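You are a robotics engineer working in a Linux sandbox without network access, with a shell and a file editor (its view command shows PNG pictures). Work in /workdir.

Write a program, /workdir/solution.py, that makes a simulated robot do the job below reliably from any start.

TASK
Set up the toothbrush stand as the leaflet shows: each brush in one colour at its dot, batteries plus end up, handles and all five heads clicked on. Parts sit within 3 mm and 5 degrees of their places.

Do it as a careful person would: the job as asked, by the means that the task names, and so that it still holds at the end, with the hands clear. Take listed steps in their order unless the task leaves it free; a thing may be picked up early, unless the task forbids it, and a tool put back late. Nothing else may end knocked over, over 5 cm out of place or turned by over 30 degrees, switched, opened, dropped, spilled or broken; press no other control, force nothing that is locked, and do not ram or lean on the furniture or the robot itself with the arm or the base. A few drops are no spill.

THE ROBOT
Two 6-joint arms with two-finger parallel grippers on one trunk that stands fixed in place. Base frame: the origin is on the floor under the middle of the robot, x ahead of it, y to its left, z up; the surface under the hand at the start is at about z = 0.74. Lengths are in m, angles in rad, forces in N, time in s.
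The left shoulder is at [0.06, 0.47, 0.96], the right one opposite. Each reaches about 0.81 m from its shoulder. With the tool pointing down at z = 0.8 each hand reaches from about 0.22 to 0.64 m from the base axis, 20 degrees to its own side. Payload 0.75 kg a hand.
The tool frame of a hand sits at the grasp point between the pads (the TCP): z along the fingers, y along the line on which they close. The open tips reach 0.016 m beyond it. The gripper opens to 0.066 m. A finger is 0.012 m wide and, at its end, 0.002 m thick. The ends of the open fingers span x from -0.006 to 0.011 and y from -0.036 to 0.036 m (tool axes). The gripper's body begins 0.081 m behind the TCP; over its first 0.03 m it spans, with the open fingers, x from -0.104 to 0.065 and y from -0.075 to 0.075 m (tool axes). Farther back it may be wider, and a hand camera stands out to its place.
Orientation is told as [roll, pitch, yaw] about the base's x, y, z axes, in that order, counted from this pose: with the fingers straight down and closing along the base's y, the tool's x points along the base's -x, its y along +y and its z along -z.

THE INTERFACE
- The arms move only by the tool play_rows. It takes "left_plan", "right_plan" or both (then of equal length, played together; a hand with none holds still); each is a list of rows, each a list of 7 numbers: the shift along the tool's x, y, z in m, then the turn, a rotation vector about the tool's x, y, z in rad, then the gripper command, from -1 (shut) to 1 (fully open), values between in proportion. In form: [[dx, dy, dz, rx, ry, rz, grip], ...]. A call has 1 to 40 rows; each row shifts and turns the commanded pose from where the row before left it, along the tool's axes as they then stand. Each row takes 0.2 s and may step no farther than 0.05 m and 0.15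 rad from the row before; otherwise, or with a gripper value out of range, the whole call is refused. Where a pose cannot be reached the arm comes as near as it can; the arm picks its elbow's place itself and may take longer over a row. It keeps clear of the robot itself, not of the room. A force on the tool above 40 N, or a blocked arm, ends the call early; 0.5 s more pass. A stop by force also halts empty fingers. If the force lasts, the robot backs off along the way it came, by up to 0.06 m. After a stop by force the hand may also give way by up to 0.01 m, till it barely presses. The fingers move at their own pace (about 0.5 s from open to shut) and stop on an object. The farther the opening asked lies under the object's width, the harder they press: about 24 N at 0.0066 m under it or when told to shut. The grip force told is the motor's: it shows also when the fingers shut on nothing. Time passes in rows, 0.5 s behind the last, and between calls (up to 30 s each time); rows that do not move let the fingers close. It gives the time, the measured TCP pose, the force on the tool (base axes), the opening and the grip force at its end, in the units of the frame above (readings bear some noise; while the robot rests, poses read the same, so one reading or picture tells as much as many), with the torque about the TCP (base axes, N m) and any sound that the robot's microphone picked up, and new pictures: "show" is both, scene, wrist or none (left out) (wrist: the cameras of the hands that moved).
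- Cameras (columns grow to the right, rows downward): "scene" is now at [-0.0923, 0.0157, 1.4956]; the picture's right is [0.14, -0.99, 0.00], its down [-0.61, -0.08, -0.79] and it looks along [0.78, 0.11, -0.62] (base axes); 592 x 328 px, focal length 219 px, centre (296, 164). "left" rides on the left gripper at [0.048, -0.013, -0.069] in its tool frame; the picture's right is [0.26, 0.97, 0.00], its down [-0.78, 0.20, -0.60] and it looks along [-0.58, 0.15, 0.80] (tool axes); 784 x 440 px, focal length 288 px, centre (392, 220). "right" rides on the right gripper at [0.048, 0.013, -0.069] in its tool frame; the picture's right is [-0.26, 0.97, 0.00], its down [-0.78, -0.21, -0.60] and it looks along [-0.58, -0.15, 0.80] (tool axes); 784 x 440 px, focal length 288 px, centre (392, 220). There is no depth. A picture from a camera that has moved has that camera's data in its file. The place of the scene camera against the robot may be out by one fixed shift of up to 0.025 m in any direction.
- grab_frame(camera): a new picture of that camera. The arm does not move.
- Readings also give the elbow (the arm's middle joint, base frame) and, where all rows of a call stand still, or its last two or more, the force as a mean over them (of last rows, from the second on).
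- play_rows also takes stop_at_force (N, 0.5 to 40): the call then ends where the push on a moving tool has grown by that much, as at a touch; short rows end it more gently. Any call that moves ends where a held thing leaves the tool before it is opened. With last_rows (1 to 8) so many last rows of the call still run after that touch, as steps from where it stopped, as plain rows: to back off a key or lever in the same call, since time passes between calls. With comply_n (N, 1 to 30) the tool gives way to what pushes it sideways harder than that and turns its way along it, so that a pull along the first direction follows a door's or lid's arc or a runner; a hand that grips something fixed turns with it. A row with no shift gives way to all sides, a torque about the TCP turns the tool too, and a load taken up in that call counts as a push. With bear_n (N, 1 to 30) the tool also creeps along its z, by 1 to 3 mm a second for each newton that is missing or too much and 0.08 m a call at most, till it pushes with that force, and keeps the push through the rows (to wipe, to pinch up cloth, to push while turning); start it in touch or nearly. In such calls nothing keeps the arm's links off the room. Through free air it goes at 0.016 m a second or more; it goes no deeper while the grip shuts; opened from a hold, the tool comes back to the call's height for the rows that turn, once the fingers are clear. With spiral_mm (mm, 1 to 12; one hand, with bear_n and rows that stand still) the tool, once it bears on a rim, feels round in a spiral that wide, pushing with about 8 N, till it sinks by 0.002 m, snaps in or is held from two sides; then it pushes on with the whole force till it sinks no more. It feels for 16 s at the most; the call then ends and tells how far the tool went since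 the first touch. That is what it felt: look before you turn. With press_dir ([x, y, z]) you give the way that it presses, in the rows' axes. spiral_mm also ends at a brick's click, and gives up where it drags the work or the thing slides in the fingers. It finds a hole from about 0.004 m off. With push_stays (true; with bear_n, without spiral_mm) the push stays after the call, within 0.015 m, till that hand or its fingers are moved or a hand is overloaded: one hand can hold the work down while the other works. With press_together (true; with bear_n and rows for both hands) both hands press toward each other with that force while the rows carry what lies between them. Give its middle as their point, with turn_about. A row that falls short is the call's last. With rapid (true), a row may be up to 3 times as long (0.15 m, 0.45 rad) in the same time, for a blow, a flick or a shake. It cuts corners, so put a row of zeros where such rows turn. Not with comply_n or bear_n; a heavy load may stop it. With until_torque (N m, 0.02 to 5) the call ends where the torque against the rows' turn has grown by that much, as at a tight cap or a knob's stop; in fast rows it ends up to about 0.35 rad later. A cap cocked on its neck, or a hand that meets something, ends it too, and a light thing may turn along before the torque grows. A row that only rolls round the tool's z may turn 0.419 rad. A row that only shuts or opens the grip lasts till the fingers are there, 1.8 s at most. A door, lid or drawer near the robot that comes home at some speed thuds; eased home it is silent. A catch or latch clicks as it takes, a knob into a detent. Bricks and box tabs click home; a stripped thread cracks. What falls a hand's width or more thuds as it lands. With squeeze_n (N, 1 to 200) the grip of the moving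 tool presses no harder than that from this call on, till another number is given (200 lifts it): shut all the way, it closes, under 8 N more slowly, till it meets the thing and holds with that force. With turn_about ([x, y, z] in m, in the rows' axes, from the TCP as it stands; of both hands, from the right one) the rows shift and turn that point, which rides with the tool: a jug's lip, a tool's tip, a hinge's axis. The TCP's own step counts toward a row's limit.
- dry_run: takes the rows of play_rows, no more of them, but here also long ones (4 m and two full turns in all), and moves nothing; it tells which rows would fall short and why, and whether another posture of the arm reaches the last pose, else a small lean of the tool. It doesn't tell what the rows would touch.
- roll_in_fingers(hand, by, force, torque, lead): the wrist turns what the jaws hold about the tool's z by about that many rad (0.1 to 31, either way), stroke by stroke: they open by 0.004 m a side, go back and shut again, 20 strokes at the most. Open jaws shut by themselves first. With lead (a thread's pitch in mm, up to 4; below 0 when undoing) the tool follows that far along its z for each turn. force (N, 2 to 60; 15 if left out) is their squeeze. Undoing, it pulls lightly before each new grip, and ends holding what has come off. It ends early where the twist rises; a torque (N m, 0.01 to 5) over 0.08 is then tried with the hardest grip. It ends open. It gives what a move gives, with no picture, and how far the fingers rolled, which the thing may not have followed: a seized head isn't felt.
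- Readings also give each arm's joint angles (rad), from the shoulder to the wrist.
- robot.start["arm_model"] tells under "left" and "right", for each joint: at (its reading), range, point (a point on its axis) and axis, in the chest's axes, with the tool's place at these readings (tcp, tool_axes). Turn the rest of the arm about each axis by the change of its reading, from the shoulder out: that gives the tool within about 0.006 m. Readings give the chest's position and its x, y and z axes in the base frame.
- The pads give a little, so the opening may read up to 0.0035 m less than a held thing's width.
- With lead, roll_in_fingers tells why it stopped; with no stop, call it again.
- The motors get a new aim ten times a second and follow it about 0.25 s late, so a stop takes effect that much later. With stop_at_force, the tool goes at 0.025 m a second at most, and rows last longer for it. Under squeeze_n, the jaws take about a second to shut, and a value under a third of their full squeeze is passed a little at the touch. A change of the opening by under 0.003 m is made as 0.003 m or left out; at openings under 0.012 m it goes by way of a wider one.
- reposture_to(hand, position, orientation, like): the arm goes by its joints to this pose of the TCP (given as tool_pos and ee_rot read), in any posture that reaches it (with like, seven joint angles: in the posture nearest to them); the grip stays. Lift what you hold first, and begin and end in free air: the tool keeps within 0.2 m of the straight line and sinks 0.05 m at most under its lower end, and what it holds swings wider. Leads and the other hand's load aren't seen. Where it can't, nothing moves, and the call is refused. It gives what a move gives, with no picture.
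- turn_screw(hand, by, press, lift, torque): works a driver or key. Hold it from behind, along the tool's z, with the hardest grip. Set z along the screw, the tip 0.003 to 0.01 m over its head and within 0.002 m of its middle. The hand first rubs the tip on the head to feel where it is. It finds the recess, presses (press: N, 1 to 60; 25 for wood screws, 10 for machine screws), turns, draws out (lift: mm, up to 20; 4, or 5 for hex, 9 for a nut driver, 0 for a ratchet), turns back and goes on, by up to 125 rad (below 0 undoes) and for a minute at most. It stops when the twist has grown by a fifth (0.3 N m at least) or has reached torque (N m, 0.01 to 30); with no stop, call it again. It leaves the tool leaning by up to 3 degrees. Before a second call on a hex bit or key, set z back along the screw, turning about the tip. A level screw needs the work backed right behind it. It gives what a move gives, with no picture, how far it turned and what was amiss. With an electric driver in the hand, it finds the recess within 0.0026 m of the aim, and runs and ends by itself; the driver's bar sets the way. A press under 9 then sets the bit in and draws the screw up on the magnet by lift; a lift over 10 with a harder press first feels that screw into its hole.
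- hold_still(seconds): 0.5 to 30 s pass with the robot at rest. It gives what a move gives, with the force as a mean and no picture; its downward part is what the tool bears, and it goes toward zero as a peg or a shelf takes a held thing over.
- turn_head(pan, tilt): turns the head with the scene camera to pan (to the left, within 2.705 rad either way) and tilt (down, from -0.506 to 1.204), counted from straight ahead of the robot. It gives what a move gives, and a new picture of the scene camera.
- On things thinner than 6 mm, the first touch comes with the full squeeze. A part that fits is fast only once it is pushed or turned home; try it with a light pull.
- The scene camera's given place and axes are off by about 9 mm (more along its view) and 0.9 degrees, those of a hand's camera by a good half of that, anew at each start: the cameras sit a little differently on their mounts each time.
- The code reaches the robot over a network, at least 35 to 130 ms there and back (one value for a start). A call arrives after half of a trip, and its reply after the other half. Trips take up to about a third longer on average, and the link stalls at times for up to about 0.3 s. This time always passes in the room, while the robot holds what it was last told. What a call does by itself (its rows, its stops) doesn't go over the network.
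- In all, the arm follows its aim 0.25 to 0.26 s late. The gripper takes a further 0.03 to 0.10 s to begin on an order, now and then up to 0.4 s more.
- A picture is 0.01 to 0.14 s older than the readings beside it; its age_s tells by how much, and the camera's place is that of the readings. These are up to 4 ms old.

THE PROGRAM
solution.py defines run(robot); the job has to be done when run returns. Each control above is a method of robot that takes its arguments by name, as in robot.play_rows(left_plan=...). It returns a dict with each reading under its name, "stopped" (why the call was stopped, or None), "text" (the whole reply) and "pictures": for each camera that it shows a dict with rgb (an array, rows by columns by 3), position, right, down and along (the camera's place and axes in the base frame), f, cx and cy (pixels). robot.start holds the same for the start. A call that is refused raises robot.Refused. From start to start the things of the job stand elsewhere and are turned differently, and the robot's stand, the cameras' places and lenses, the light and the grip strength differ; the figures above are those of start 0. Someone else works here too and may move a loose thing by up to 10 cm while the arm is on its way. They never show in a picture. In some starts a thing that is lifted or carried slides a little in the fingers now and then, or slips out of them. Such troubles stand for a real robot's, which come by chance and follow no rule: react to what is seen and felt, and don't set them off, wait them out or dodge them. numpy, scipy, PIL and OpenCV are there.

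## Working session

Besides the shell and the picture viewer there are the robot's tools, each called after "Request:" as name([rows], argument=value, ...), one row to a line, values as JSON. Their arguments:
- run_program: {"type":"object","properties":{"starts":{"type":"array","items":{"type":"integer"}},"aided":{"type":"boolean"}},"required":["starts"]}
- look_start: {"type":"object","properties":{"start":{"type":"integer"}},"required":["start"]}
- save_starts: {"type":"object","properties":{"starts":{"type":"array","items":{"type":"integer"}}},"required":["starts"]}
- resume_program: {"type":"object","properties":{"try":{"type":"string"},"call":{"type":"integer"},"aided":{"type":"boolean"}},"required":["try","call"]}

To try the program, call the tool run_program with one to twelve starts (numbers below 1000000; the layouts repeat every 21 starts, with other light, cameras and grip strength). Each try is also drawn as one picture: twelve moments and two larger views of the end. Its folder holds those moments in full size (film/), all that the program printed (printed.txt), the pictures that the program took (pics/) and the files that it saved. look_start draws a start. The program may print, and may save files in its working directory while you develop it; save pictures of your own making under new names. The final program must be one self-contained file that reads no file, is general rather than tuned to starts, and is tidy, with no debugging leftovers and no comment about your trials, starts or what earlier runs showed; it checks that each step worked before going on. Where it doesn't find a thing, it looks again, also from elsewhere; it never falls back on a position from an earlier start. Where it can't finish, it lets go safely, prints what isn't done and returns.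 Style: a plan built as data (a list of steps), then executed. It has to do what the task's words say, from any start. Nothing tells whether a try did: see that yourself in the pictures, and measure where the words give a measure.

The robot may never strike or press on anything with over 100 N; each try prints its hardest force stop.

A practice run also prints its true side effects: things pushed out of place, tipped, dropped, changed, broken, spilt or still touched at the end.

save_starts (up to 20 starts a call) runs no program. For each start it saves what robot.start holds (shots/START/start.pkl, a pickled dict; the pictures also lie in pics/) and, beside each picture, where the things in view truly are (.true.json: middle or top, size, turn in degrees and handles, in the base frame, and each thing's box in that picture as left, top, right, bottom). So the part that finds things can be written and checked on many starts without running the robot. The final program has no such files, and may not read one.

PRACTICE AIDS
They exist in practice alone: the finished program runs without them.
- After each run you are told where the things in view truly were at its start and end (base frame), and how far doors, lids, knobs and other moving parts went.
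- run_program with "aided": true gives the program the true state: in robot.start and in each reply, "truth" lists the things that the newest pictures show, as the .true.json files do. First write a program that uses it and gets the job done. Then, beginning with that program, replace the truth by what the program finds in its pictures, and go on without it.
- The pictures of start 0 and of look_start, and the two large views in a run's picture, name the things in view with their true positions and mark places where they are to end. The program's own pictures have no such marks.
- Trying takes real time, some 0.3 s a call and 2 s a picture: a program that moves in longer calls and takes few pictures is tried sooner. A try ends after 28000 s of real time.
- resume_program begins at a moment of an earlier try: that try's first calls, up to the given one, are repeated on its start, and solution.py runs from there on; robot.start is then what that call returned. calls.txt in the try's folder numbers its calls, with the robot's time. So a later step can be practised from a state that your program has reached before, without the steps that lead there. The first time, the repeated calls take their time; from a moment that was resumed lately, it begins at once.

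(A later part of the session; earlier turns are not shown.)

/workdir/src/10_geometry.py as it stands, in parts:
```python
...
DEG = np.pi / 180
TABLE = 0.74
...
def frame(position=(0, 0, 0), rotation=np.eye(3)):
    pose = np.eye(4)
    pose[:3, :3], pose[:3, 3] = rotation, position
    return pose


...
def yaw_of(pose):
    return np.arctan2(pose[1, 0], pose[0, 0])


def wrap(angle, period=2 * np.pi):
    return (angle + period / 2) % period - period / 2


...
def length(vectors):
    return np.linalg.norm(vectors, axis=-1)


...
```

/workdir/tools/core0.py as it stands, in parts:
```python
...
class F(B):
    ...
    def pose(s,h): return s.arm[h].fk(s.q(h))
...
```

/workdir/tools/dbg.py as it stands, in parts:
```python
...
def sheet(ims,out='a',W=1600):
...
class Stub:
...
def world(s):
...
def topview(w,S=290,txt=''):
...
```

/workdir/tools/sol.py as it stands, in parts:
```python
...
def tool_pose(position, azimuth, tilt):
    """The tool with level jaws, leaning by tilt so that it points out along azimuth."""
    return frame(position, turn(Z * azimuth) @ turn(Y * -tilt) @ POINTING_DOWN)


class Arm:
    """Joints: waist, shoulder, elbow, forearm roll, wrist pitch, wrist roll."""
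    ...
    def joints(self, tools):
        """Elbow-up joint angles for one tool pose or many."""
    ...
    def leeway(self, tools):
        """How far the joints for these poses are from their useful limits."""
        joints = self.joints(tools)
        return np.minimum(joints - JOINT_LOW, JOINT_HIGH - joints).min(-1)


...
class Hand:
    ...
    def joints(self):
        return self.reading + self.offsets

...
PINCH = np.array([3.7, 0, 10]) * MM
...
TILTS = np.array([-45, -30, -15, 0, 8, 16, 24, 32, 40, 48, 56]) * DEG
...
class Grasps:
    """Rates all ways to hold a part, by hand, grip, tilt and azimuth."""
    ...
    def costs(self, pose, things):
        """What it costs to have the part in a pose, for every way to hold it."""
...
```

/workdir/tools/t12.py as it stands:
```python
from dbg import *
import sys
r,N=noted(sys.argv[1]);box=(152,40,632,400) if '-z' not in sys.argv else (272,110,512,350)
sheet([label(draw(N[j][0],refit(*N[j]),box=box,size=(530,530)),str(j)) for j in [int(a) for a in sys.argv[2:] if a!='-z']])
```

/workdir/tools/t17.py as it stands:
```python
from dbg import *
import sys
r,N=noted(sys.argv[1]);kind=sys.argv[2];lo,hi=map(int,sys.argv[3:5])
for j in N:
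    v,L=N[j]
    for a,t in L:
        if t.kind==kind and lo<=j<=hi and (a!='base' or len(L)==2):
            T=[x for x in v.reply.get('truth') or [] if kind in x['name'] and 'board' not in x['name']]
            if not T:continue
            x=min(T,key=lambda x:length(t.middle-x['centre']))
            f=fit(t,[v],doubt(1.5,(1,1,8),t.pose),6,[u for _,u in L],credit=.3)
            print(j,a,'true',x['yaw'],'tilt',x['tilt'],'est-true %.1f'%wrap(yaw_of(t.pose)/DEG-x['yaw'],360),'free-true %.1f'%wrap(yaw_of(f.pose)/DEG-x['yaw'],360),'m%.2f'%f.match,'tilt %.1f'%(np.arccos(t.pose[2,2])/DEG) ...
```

View /workdir/view/a.png

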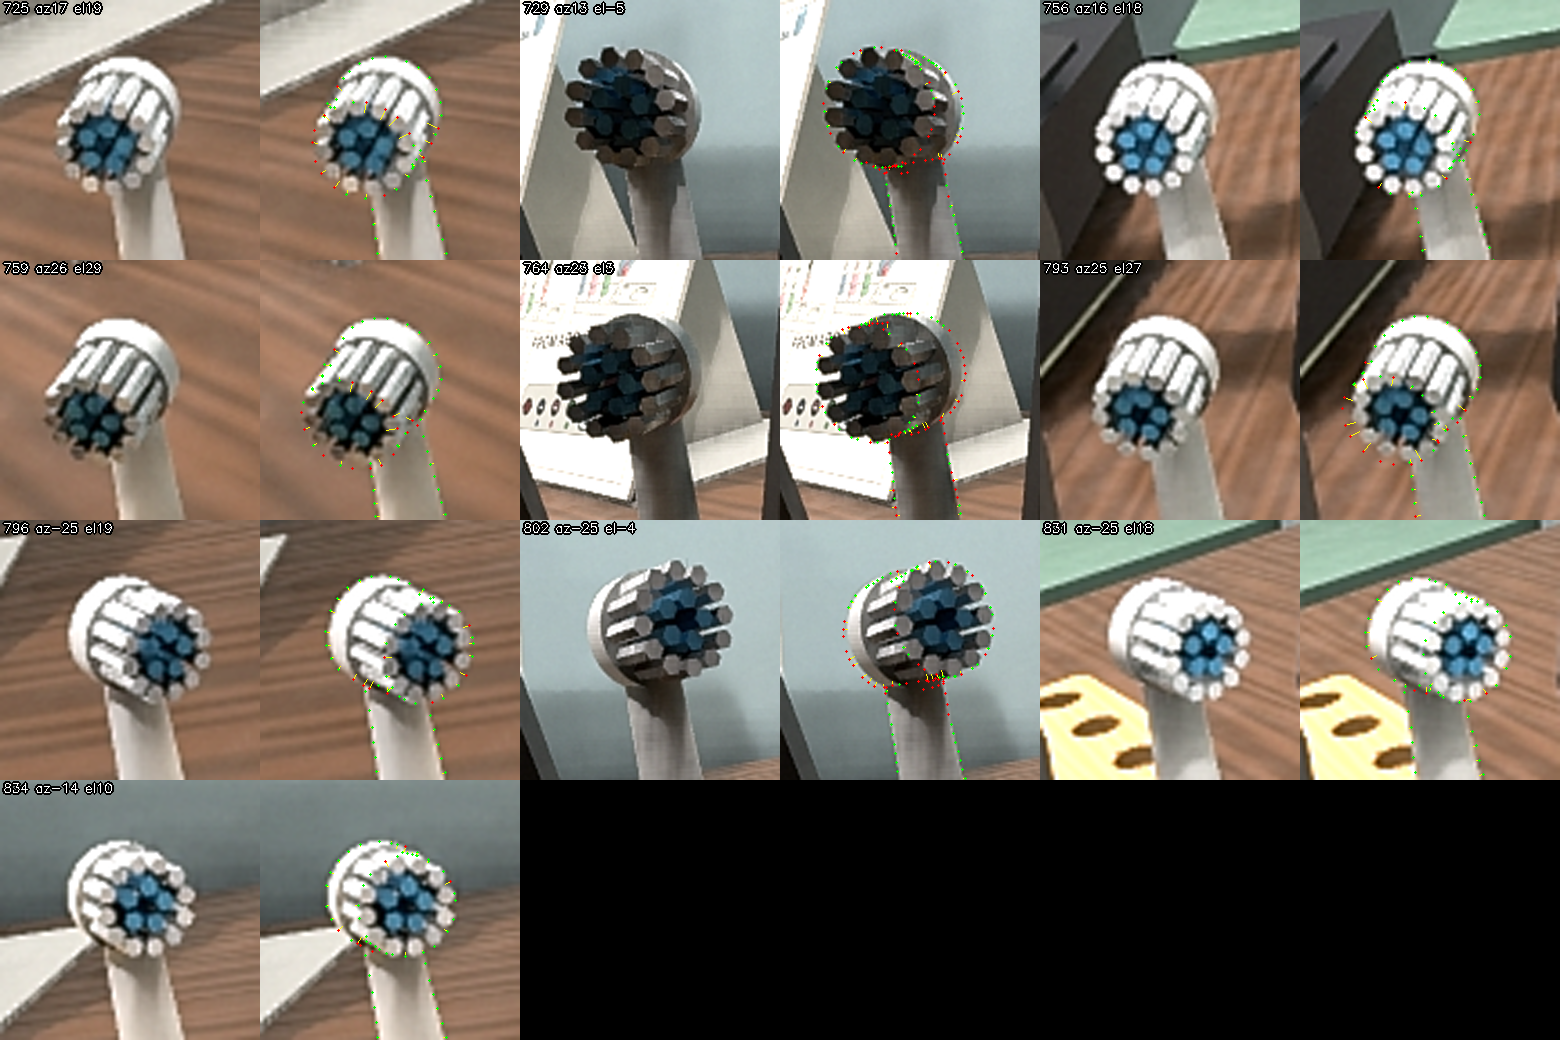

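```bash
cd /workdir/tools; python t17.py 018_start11 handle 380 480; python t17.py 018_start13 handle 300 700; python t17.py 018_start13 head 600 900
```

```text
392 pre true -69.0 tilt 0 est-true -3.8 free-true -5.2 m0.69 tilt 0.4 [-7.69  6.75 -3.01]
397 pre true -69.0 tilt 0 est-true -3.8 free-true -4.2 m0.57 tilt 0.1 [-7.29  5.77 -3.19]
401 held true -67.0 tilt 2 est-true -5.1 free-true -4.9 m0.69 tilt 1.9 [-6.91  6.81 -2.59]
405 held true -122.0 tilt 0 est-true -5.3 free-true -5.3 m0.70 tilt 0.3 [-4.6   3.98 -2.46]
409 held true -122.0 tilt 1 est-true -5.2 free-true -5.1 m0.70 tilt 1.0 [-5.03  4.04 -2.05]
413 held true -122.0 tilt 1 est-true -5.2 free-true -5.5 m0.70 tilt 1.2 [-5.14  4.58 -1.82]
423 held true -120.0 tilt 0 est-true -5.2 free-true -4.8 m0.68 tilt 0.7 [-5.23  4.34 -1.51]
426 base true -120.0 tilt 0 est-true -7.4 free-true -6.2 m0.36 tilt 4.2 [-7.19  5.61 -3.88]
429 pre true -74.0 tilt 0 est-true 0.9 free-true 1.5 m0.57 tilt 0.3 [-8.92  6.43 -2.53]
435 pre true -74.0 tilt 0 est-true 0.9 free-true 0.8 m0.50 tilt 0.4 [-8.44  5.77 -3.31]
439 held true -73.0 tilt 0 est-true 0.8 free-true -2.6 m0.68 tilt 0.1 [-8.21  5.71 -3.29]
442 held true -28.0 tilt 1 est-true 0.8 free-true -2.0 m0.76 tilt 0.8 [-3.36  4.84 -1.82]
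445 held true -28.0 tilt 0 est-true 0.8 free-true -5.0 m0.73 tilt 0.2 [-3.48  4.64 -1.03]
449 held true -28.0 tilt 1 est-true 0.7 free-true -6.0 m0.71 tilt 0.9 [-3.63  4.76 -1.82]
460 held true -29.0 tilt 1 est-true 0.4 free-true -7.6 m0.69 tilt 0.9 [-2.86  4.27 -1.76]
463 base true -29.0 tilt 0 est-true 1.7 free-true -0.9 m0.67 tilt 0.1 [-3.33  4.96 -1.6 ]
466 pre true -74.0 tilt 0 est-true 0.7 free-true -3.0 m0.62 tilt 0.6 [-8.04  5.9  -3.8 ]
472 pre true -74.0 tilt 0 est-true 0.7 free-true -3.2 m0.55 tilt 0.3 [-7.81  5.51 -3.  ]
476 held true -73.0 tilt 1 est-true 0.3 free-true -4.4 m0.68 tilt 0.7 [-7.63  5.84 -2.5 ]
480 held true -97.0 tilt 4 est-true 0.1 free-true -5.3 m0.70 tilt 4.4 [2.71 0.57 4.3 ]
509 pre true -92.0 tilt 0 est-true 0.4 free-true 0.4 m0.65 tilt 0.7 [-7.47  2.6  -2.32]
513 pre true -92.0 tilt 0 est-true 0.4 free-true -1.7 m0.57 tilt 0.4 [-7.59  2.66 -1.79]
517 held true -92.0 tilt 2 est-true 0.5 free-true -6.4 m0.69 tilt 2.3 [-7.55  2.6  -1.51]
520 held true -2.0 tilt 1 est-true 0.0 free-true -6.3 m0.75 tilt 0.4 [-3.97  1.63 -0.98]
525 held true -2.0 tilt 0 est-true -0.1 free-true -6.5 m0.74 tilt 0.2 [-3.55  1.26 -1.72]
529 held true -2.0 tilt 1 est-true 0.1 free-true -6.6 m0.76 tilt 0.6 [-3.41  1.78 -1.19]
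540 held true -3.0 tilt 1 est-true -0.1 free-true -0.1 m0.73 tilt 0.9 [-2.93  1.33 -1.09]
543 base true -3.0 tilt 0 est-true 0.9 free-true 0.2 m0.72 tilt 0.5 [-3.88  1.03 -0.91]
546 pre true -93.0 tilt 0 est-true -0.1 free-true -0.1 m0.71 tilt 0.7 [-8.18  3.2  -2.23]
550 pre true -93.0 tilt 0 est-true -0.1 free-true 2.4 m0.53 tilt 0.4 [-8.13  2.85 -1.69]
554 held true -93.0 tilt 0 est-true -0.0 free-true 2.8 m0.65 tilt 0.3 [-8.59  2.4  -1.95]
558 held true -2.0 tilt 0 est-true -0.2 free-true -3.5 m0.76 tilt 0.3 [-3.27  1.72 -1.79]
560 held true -2.0 tilt 0 est-true -0.2 free-true -2.6 m0.81 tilt 0.3 [-3.63  1.59 -2.03]
564 held true -2.0 tilt 0 est-true -0.2 free-true -1.3 m0.77 tilt 0.3 [-3.56  2.44 -1.11]
576 held true -2.0 tilt 0 est-true -0.2 free-true 1.7 m0.70 tilt 0.2 [-3.21  1.83 -1.71]
579 base true -2.0 tilt 0 est-true -0.2 free-true 0.1 m0.77 tilt 0.7 [-3.2   2.21 -2.02]
582 pre true -93.0 tilt 0 est-true -0.1 free-true -0.1 m0.72 tilt 0.7 [-7.65  2.26 -2.16]
587 pre true -93.0 tilt 0 est-true -0.1 free-true -6.6 m0.59 tilt 0.3 [-7.54  2.19 -1.8 ]
591 held true -93.0 tilt 1 est-true -0.3 free-true 0.3 m0.72 tilt 1.3 [-7.65  2.55 -2.02]
594 held true -2.0 tilt 0 est-true -0.4 free-true -9.2 m0.71 tilt 0.3 [-2.95  2.1  -1.94]
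598 held true -2.0 tilt 0 est-true -0.1 free-true -8.2 m0.75 tilt 0.1 [-3.8   2.97 -1.95]
602 held true -2.0 tilt 1 est-true -0.1 free-true 0.2 m0.77 tilt 0.4 [-3.77  2.83 -1.28]
613 held true -2.0 tilt 0 est-true -0.4 free-true -3.9 m0.74 tilt 0.1 [-3.03  2.14 -1.6 ]
616 base true -2.0 tilt 0 est-true -0.2 free-true 0.0 m0.75 tilt 0.7 [-3.54  2.27 -2.11]
725 pre true -60.0 tilt 0 est-true -0.0 free-true -4.0 m0.79 tilt 0.6 [  55.83 -101.56    1.18]
729 pre true -60.0 tilt 0 est-true -0.0 free-true 1.7 m0.55 tilt 0.8 [  56.   -101.91    1.41]
733 held true -60.0 tilt 0 est-true 0.2 free-true -0.5 m0.56 tilt 2.6 [  55.22 -100.28   40.44]
736 held true -4.0 tilt 2 est-true 1.5 free-true 1.3 m0.55 tilt 1.5 [-3.75  1.82 -1.15]
740 held true -3.0 tilt 1 est-true 1.0 free-true 1.3 m0.49 tilt 0.4 [-3.81  2.02 -0.55]
742 held true -3.0 tilt 1 est-true 0.6 free-true 1.1 m0.52 tilt 0.2 [-4.2   2.13 -0.5 ]
753 held true -3.0 tilt 1 est-true 1.3 free-true 0.8 m0.46 tilt 2.6 [-2.24  4.   -1.59]
756 base true -3.0 tilt 0 est-true 0.8 free-true -6.0 m0.85 tilt 0.5 [-3.82  1.78 -0.1 ]
759 pre true -60.0 tilt 0 est-true -0.0 free-true -5.2 m0.79 tilt 0.5 [ 35.97 -65.6    0.79]
764 pre true -60.0 tilt 0 est-true -0.0 free-true 0.9 m0.55 tilt 0.9 [ 36.14 -66.55   1.38]
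768 held true -60.0 tilt 0 est-true 0.4 free-true 2.4 m0.65 tilt 2.9 [ 35.91 -65.81  38.57]
771 held true 1.0 tilt 2 est-true -2.9 free-true 0.5 m0.70 tilt 1.5 [-3.87  2.87 -0.99]
773 held true 1.0 tilt 1 est-true -3.1 free-true 0.9 m0.66 tilt 0.6 [-3.66  2.18 -0.88]
778 held true 0.0 tilt 1 est-true -2.5 free-true 1.3 m0.70 tilt 0.3 [-3.47  1.92 -0.64]
790 held true 3.0 tilt 1 est-true -5.0 free-true 1.7 m0.60 tilt 2.0 [-3.21  2.18 -0.02]
793 base true 3.0 tilt 1 est-true -5.2 free-true -6.4 m0.83 tilt 0.3 [-4.22  2.77 -0.28]
796 pre true -60.0 tilt 0 est-true 0.3 free-true 5.5 m0.84 tilt 0.4 [-4.6   2.06 -0.05]
802 pre true -60.0 tilt 0 est-true 0.3 free-true -0.6 m0.57 tilt 0.9 [-4.34  2.15  0.36]
806 held true -59.0 tilt 1 est-true -0.6 free-true -0.7 m0.59 tilt 1.9 [-4.41  2.56  0.02]
810 held true -2.0 tilt 2 est-true -0.1 free-true -1.0 m0.57 tilt 0.5 [-4.56  2.83 -1.39]
815 held true -2.0 tilt 2 est-true -0.2 free-true -1.5 m0.57 tilt 0.0 [-3.62  2.76 -0.94]
817 held true -2.0 tilt 1 est-true -0.1 free-true -1.2 m0.60 tilt 0.5 [-4.21  2.4  -1.59]
828 held true 0.0 tilt 1 est-true -2.0 free-true -0.7 m0.59 tilt 2.9 [-4.33  3.17 -0.42]
831 base true 0.0 tilt 0 est-true -2.1 free-true -0.6 m0.87 tilt 0.8 [-4.52  2.52 -0.26]
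834 pre true -61.0 tilt 0 est-true 0.6 free-true -0.8 m0.91 tilt 0.4 [-4.79  1.44  0.43]
838 pre true -61.0 tilt 0 est-true 0.6 free-true -0.5 m0.54 tilt 0.9 [-4.4   1.59  0.27]
842 held true -60.0 tilt 1 est-true -0.3 free-true 0.1 m0.56 tilt 2.6 [-4.26  2.41  0.34]
845 held true -2.0 tilt 3 est-true -0.1 free-true 1.5 m0.57 tilt 0.7 [-3.25  2.15  0.16]
850 held true -2.0 tilt 3 est-true -0.1 free-true 1.3 m0.56 tilt 0.7 [-3.54  1.42 -0.64]
855 held true 4.0 tilt 9 est-true -6.3 free-true -3.8 m0.46 tilt 4.8 [-3.69  0.96 -1.29]
860 held true 5.0 tilt 11 est-true -7.3 free-true -6.0 m0.46 tilt 5.3 [-4.71  2.49 -2.89]
865 held true 5.0 tilt 6 est-true -7.2 free-true -6.4 m0.49 tilt 0.8 [-3.83  2.07 -2.1 ]
870 held true 5.0 tilt 5 est-true -7.5 free-true -7.6 m0.45 tilt 1.5 [-4.11  3.21 -2.73]
877 held true 6.0 tilt 5 est-true -8.1 free-true -6.9 m0.48 tilt 1.1 [-3.29  3.23 -1.74]
882 held true 6.0 tilt 4 est-true -8.1 free-true -4.3 m0.41 tilt 2.8 [-3.71  1.51 -2.22]
887 held true 6.0 tilt 4 est-true -8.2 free-true -8.9 m0.48 tilt 2.1 [-4.29  2.59 -2.82]
889 held true 6.0 tilt 6 est-true -8.4 free-true -3.4 m0.49 tilt 0.3 [-4.24  1.   -1.56]
893 held true 7.0 tilt 5 est-true -9.0 free-true -9.8 m0.49 tilt 1.1 [-3.79  3.23 -1.93]
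896 held true 7.0 tilt 4 est-true -9.0 free-true -9.0 m0.49 tilt 0.2 [-3.9   2.83 -2.47]
```

```bash
cd /workdir/tools; python t12.py 018_start11 392 397 401 429 435 439
```

```text
(no output)
```

View /workdir/view/a.png

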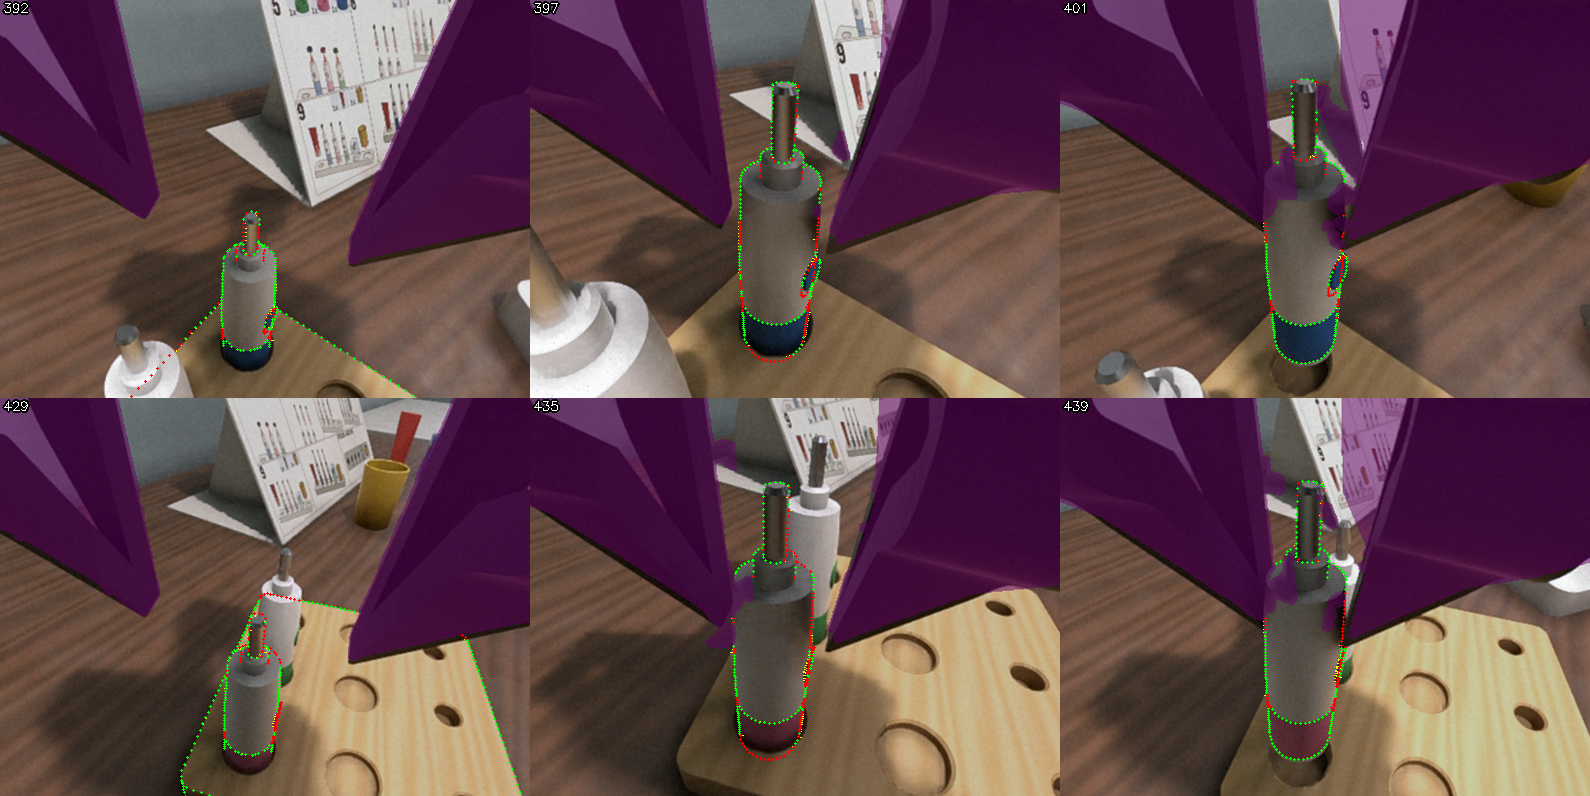

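```bash
cd /workdir/tools; cat > a_.py <<'E'
from dbg import *
ims=[]
for s,k in [(1,'hood'),(7,'hood'),(16,'hood'),(17,'hood'),(9,'cup'),(12,'cup'),(10,'green case'),(3,'pink case')]:
    w=world(s);p=[p for p in w.parts if p.name==k][0];ims.append(topview(w,txt=str(s)+k))
    g=Grasps(w,p)
    for h in w.hands:
        d=p.pose[:2,3]-h.arm.shoulder[:2]
        if length(d)<.85:print(s,k,h.side,'dist %.3f'%length(d),'bearing %.0f'%(np.arctan2(d[1],d[0])/DEG),'yaw %.0f'%(yaw_of(p.pose)/DEG),'free cost',g.costs(p.pose,[]).min().round(1),'own tilts',(TILTS/DEG)[np.isfinite(g.own[0]).any(1)].round())
for s in range(20):
    w=world(s);o=[]
    for p in w.parts:
        if p.kind in('hood','cup','tube') and p.pose is not None:
            h=min(w.hands,key=lambda h:length(p.pose[:2,3]-h.arm.shoulder[:2]));d=p.pose[:2,3]-h.arm.shoulder[:2]
            o.append(f"{p.kind} {h.side[0]} {length(d):.2f} rel{wrap(yaw_of(p.pose)-np.arctan2(d[1],d[0]))/DEG:.0f}")
    print(s,o)
sheet(ims)
E
python a_.py
```

```text
1 hood right dist 0.609 bearing 23 yaw 12 free cost inf own tilts [-45. -30. -15.   0.   8.  16.  24.  32.  40.  48.  56.]
7 hood right dist 0.647 bearing 15 yaw -159 free cost inf own tilts [-45. -30. -15.   0.   8.  16.  24.  32.  40.  48.  56.]
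16 hood right dist 0.684 bearing 18 yaw -140 free cost inf own tilts [-45. -30. -15.   0.   8.  16.  24.  32.  40.  48.  56.]
17 hood right dist 0.748 bearing 28 yaw -29 free cost inf own tilts [-45. -30. -15.   0.   8.  16.  24.  32.  40.  48.  56.]
9 cup left dist 0.830 bearing -40 yaw -164 free cost inf own tilts [-45. -30. -15.   0.   8.  16.  24.  32.  40.  48.  56.]
9 cup right dist 0.760 bearing 33 yaw -164 free cost inf own tilts [-45. -30. -15.   0.   8.  16.  24.  32.  40.  48.  56.]
12 cup right dist 0.758 bearing 15 yaw 51 free cost inf own tilts [-45. -30. -15.   0.   8.  16.  24.  32.  40.  48.  56.]
10 green case left dist 0.695 bearing -21 yaw 49 free cost 0.7 own tilts [-45. -30. -15.   0.   8.  16.  24.  32.  40.  48.  56.]
3 pink case left dist 0.401 bearing -8 yaw 40 free cost 1.4 own tilts [-45. -30. -15.   0.   8.  16.  24.  32.  40.  48.  56.]
0 ['tube r 0.59 rel-100', 'cup r 0.50 rel-162', 'hood r 0.66 rel54']
1 ['tube r 0.56 rel171', 'cup r 0.63 rel-91', 'hood r 0.61 rel-11']
2 ['tube l 0.62 rel144', 'cup l 0.36 rel-13', 'hood r 0.69 rel176']
3 ['tube r 0.57 rel-36', 'cup r 0.27 rel-66', 'hood r 0.71 rel102']
4 ['tube r 0.58 rel-3', 'cup r 0.72 rel57', 'hood r 0.48 rel-30']
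5 ['tube r 0.49 rel108', 'cup r 0.54 rel-129', 'hood r 0.63 rel-141']
6 ['tube r 0.60 rel-125', 'cup r 0.68 rel154', 'hood r 0.59 rel-15']
7 ['tube r 0.66 rel-115', 'cup r 0.72 rel-113', 'hood r 0.65 rel-174']
8 ['tube r 0.67 rel-18', 'cup r 0.53 rel-50', 'hood r 0.60 rel-140']
9 ['tube r 0.59 rel49', 'cup r 0.76 rel163', 'hood r 0.43 rel55']
10 ['tube r 0.58 rel91', 'cup r 0.53 rel76', 'hood r 0.66 rel137']
11 ['tube r 0.65 rel-45', 'cup l 0.74 rel134', 'hood r 0.56 rel89']
12 ['tube r 0.70 rel158', 'cup r 0.76 rel36', 'hood r 0.53 rel64']
13 ['tube r 0.47 rel28', 'cup r 0.48 rel-79', 'hood r 0.41 rel-24']
14 ['tube l 0.53 rel49', 'cup r 0.67 rel79', 'hood r 0.51 rel68']
15 ['tube r 0.65 rel-94', 'cup l 0.64 rel28', 'hood r 0.56 rel-158']
16 ['tube r 0.54 rel87', 'cup r 0.69 rel159', 'hood r 0.68 rel-158']
17 ['tube r 0.49 rel11', 'cup r 0.48 rel131', 'hood r 0.75 rel-57']
18 ['tube r 0.56 rel103', 'cup r 0.58 rel-97', 'hood r 0.46 rel155']
19 ['tube l 0.46 rel-52', 'cup r 0.30 rel-26', 'hood r 0.38 rel-165']
```

View /workdir/view/a.png

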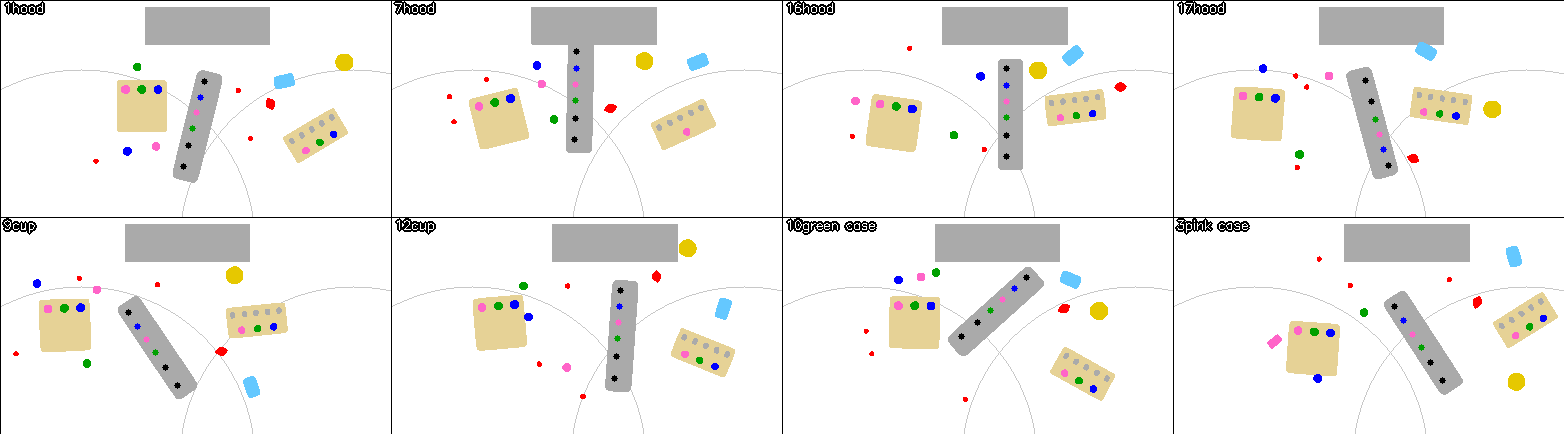

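```bash
cd /workdir/tools; cat > a_.py <<'E'
from dbg import *
st=Stub(0).start
m=st['arm_model']['right']
for j in (m['joints'] if 'joints' in m else m): print(j if not isinstance(j,str) else (j,m[j]))
a=Arm('right')
for name,h in (('cup',.064),('cup',.074),('case',.03),('hood',.07)):
  for d in (.70,.73,.76,.78):
    print(name,h,d,[ (t,a.joints(tool_pose((.06+d,-.47,TABLE+h),0,t*DEG)@frame(-PINCH))[[1,2,4]].round(2).tolist()) for t in (40,48,56,64,72)])
# hood: largest distance for each angle between its flat-face azimuth and the bearing
for rel in (0,15,30,45,60,75,90):
    best=[]
    for d in np.arange(.5,.8,.01):
        T=np.array([tool_pose((.06+d,-.47,TABLE+.07),az*DEG,t*DEG)@frame(-PINCH) for t in range(-45,73,4) for az in (rel,rel+180)])
        if a.leeway(T).max()>.03:best=[round(d,2),list(range(-45,73,4))[a.leeway(T).argmax()//2]]
    print(rel,best)
E
python a_.py
```

```text
('at', [0.57194, -0.0377, 0.0, 1.8607, -0.00087, 1.33326, 0.56933])
('range', [[-3.05433, 3.05433], [-1.81514, 1.22173], [0.0, 0.0], [0.03491, 3.10669], [-3.05433, 3.05433], [-1.8326, 2.19911], [-3.05433, 3.05433]])
('point', [[0.06, -0.47, -0.0481], [0.06, -0.47, 0.0], [0.06, -0.47, 0.0], [0.1005, -0.4439, 0.302], [0.2634, -0.3391, 0.2521], [0.3448, -0.2867, 0.2271], [0.3436, -0.2876, 0.1224]])
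('axis', [[0.0, 0.0, 1.0], [-0.5413, 0.8409, 0.0], [0.0, 0.0, 0.0], [-0.5413, 0.8409, 0.0], [0.8142, 0.5241, -0.2496], [-0.5414, 0.8407, -0.0008], [-0.0119, -0.0086, -0.9999]])
('slides', [False, False, False, False, False, False, False])
('tcp', [0.3425, -0.2884, 0.0274])
('tool_axes', [[-0.9999, -0.002, 0.0111], [-0.0021, 1.0, -0.0086], [-0.0111, -0.0086, -0.9999]])
cup 0.064 0.7 [(40, [1.01, 0.91, 0.53]), (48, [0.96, 1.09, 0.26]), (56, [0.94, 1.21, 0.01]), (64, [0.95, 1.3, 0.22]), (72, [0.98, 1.34, 0.44])]
cup 0.064 0.73 [(40, [1.2, 0.52, 0.72]), (48, [1.09, 0.82, 0.4]), (56, [1.05, 0.99, 0.13]), (64, [1.04, 1.09, 0.11]), (72, [1.07, 1.15, 0.33])]
cup 0.064 0.76 [(40, [1.36, 0.2, 0.88]), (48, [1.4, 0.2, 0.71]), (56, [1.2, 0.67, 0.3]), (64, [1.17, 0.82, 0.03]), (72, [1.18, 0.9, 0.2])]
cup 0.064 0.78 [(40, [1.36, 0.2, 0.88]), (48, [1.4, 0.2, 0.71]), (56, [1.43, 0.2, 0.53]), (64, [1.3, 0.55, 0.17]), (72, [1.28, 0.68, 0.08])]
cup 0.074 0.7 [(40, [0.99, 0.9, 0.54]), (48, [0.94, 1.09, 0.28]), (56, [0.92, 1.22, 0.03]), (64, [0.93, 1.3, 0.2]), (72, [0.96, 1.35, 0.42])]
cup 0.074 0.73 [(40, [1.19, 0.51, 0.74]), (48, [1.07, 0.82, 0.41]), (56, [1.03, 0.99, 0.15]), (64, [1.02, 1.1, 0.09]), (72, [1.04, 1.16, 0.32])]
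cup 0.074 0.76 [(40, [1.35, 0.2, 0.9]), (48, [1.38, 0.2, 0.73]), (56, [1.18, 0.67, 0.31]), (64, [1.15, 0.83, 0.04]), (72, [1.16, 0.92, 0.19])]
cup 0.074 0.78 [(40, [1.35, 0.2, 0.9]), (48, [1.38, 0.2, 0.73]), (56, [1.42, 0.2, 0.55]), (64, [1.27, 0.57, 0.18]), (72, [1.26, 0.7, 0.07])]
case 0.03 0.7 [(40, [1.07, 0.9, 0.47]), (48, [1.03, 1.07, 0.2]), (56, [1.01, 1.19, 0.04]), (64, [1.03, 1.26, 0.27]), (72, [1.07, 1.3, 0.48])]
case 0.03 0.73 [(40, [1.27, 0.51, 0.67]), (48, [1.16, 0.8, 0.35]), (56, [1.12, 0.96, 0.08]), (64, [1.12, 1.05, 0.15]), (72, [1.15, 1.1, 0.37])]
case 0.03 0.76 [(40, [1.42, 0.2, 0.83]), (48, [1.45, 0.2, 0.66]), (56, [1.28, 0.62, 0.26]), (64, [1.25, 0.77, 0.0]), (72, [1.27, 0.84, 0.22])]
case 0.03 0.78 [(40, [1.42, 0.2, 0.83]), (48, [1.45, 0.2, 0.66]), (56, [1.49, 0.2, 0.48]), (64, [1.4, 0.46, 0.16]), (72, [1.39, 0.59, 0.09])]
hood 0.07 0.7 [(40, [1.0, 0.91, 0.54]), (48, [0.95, 1.09, 0.27]), (56, [0.93, 1.21, 0.02]), (64, [0.94, 1.3, 0.21]), (72, [0.97, 1.35, 0.43])]
hood 0.07 0.73 [(40, [1.19, 0.52, 0.73]), (48, [1.08, 0.82, 0.41]), (56, [1.04, 0.99, 0.14]), (64, [1.03, 1.09, 0.1]), (72, [1.05, 1.15, 0.32])]
hood 0.07 0.76 [(40, [1.35, 0.2, 0.89]), (48, [1.39, 0.2, 0.72]), (56, [1.19, 0.67, 0.3]), (64, [1.16, 0.83, 0.04]), (72, [1.17, 0.91, 0.19])]
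hood 0.07 0.78 [(40, [1.35, 0.2, 0.89]), (48, [1.39, 0.2, 0.72]), (56, [1.42, 0.2, 0.54]), (64, [1.28, 0.56, 0.18]), (72, [1.27, 0.69, 0.08])]
0 [np.float64(0.75), 55]
15 [np.float64(0.75), 63]
30 [np.float64(0.72), 63]
45 [np.float64(0.69), 59]
60 [np.float64(0.65), -45]
75 [np.float64(0.61), 31]
90 [np.float64(0.59), 3]
```

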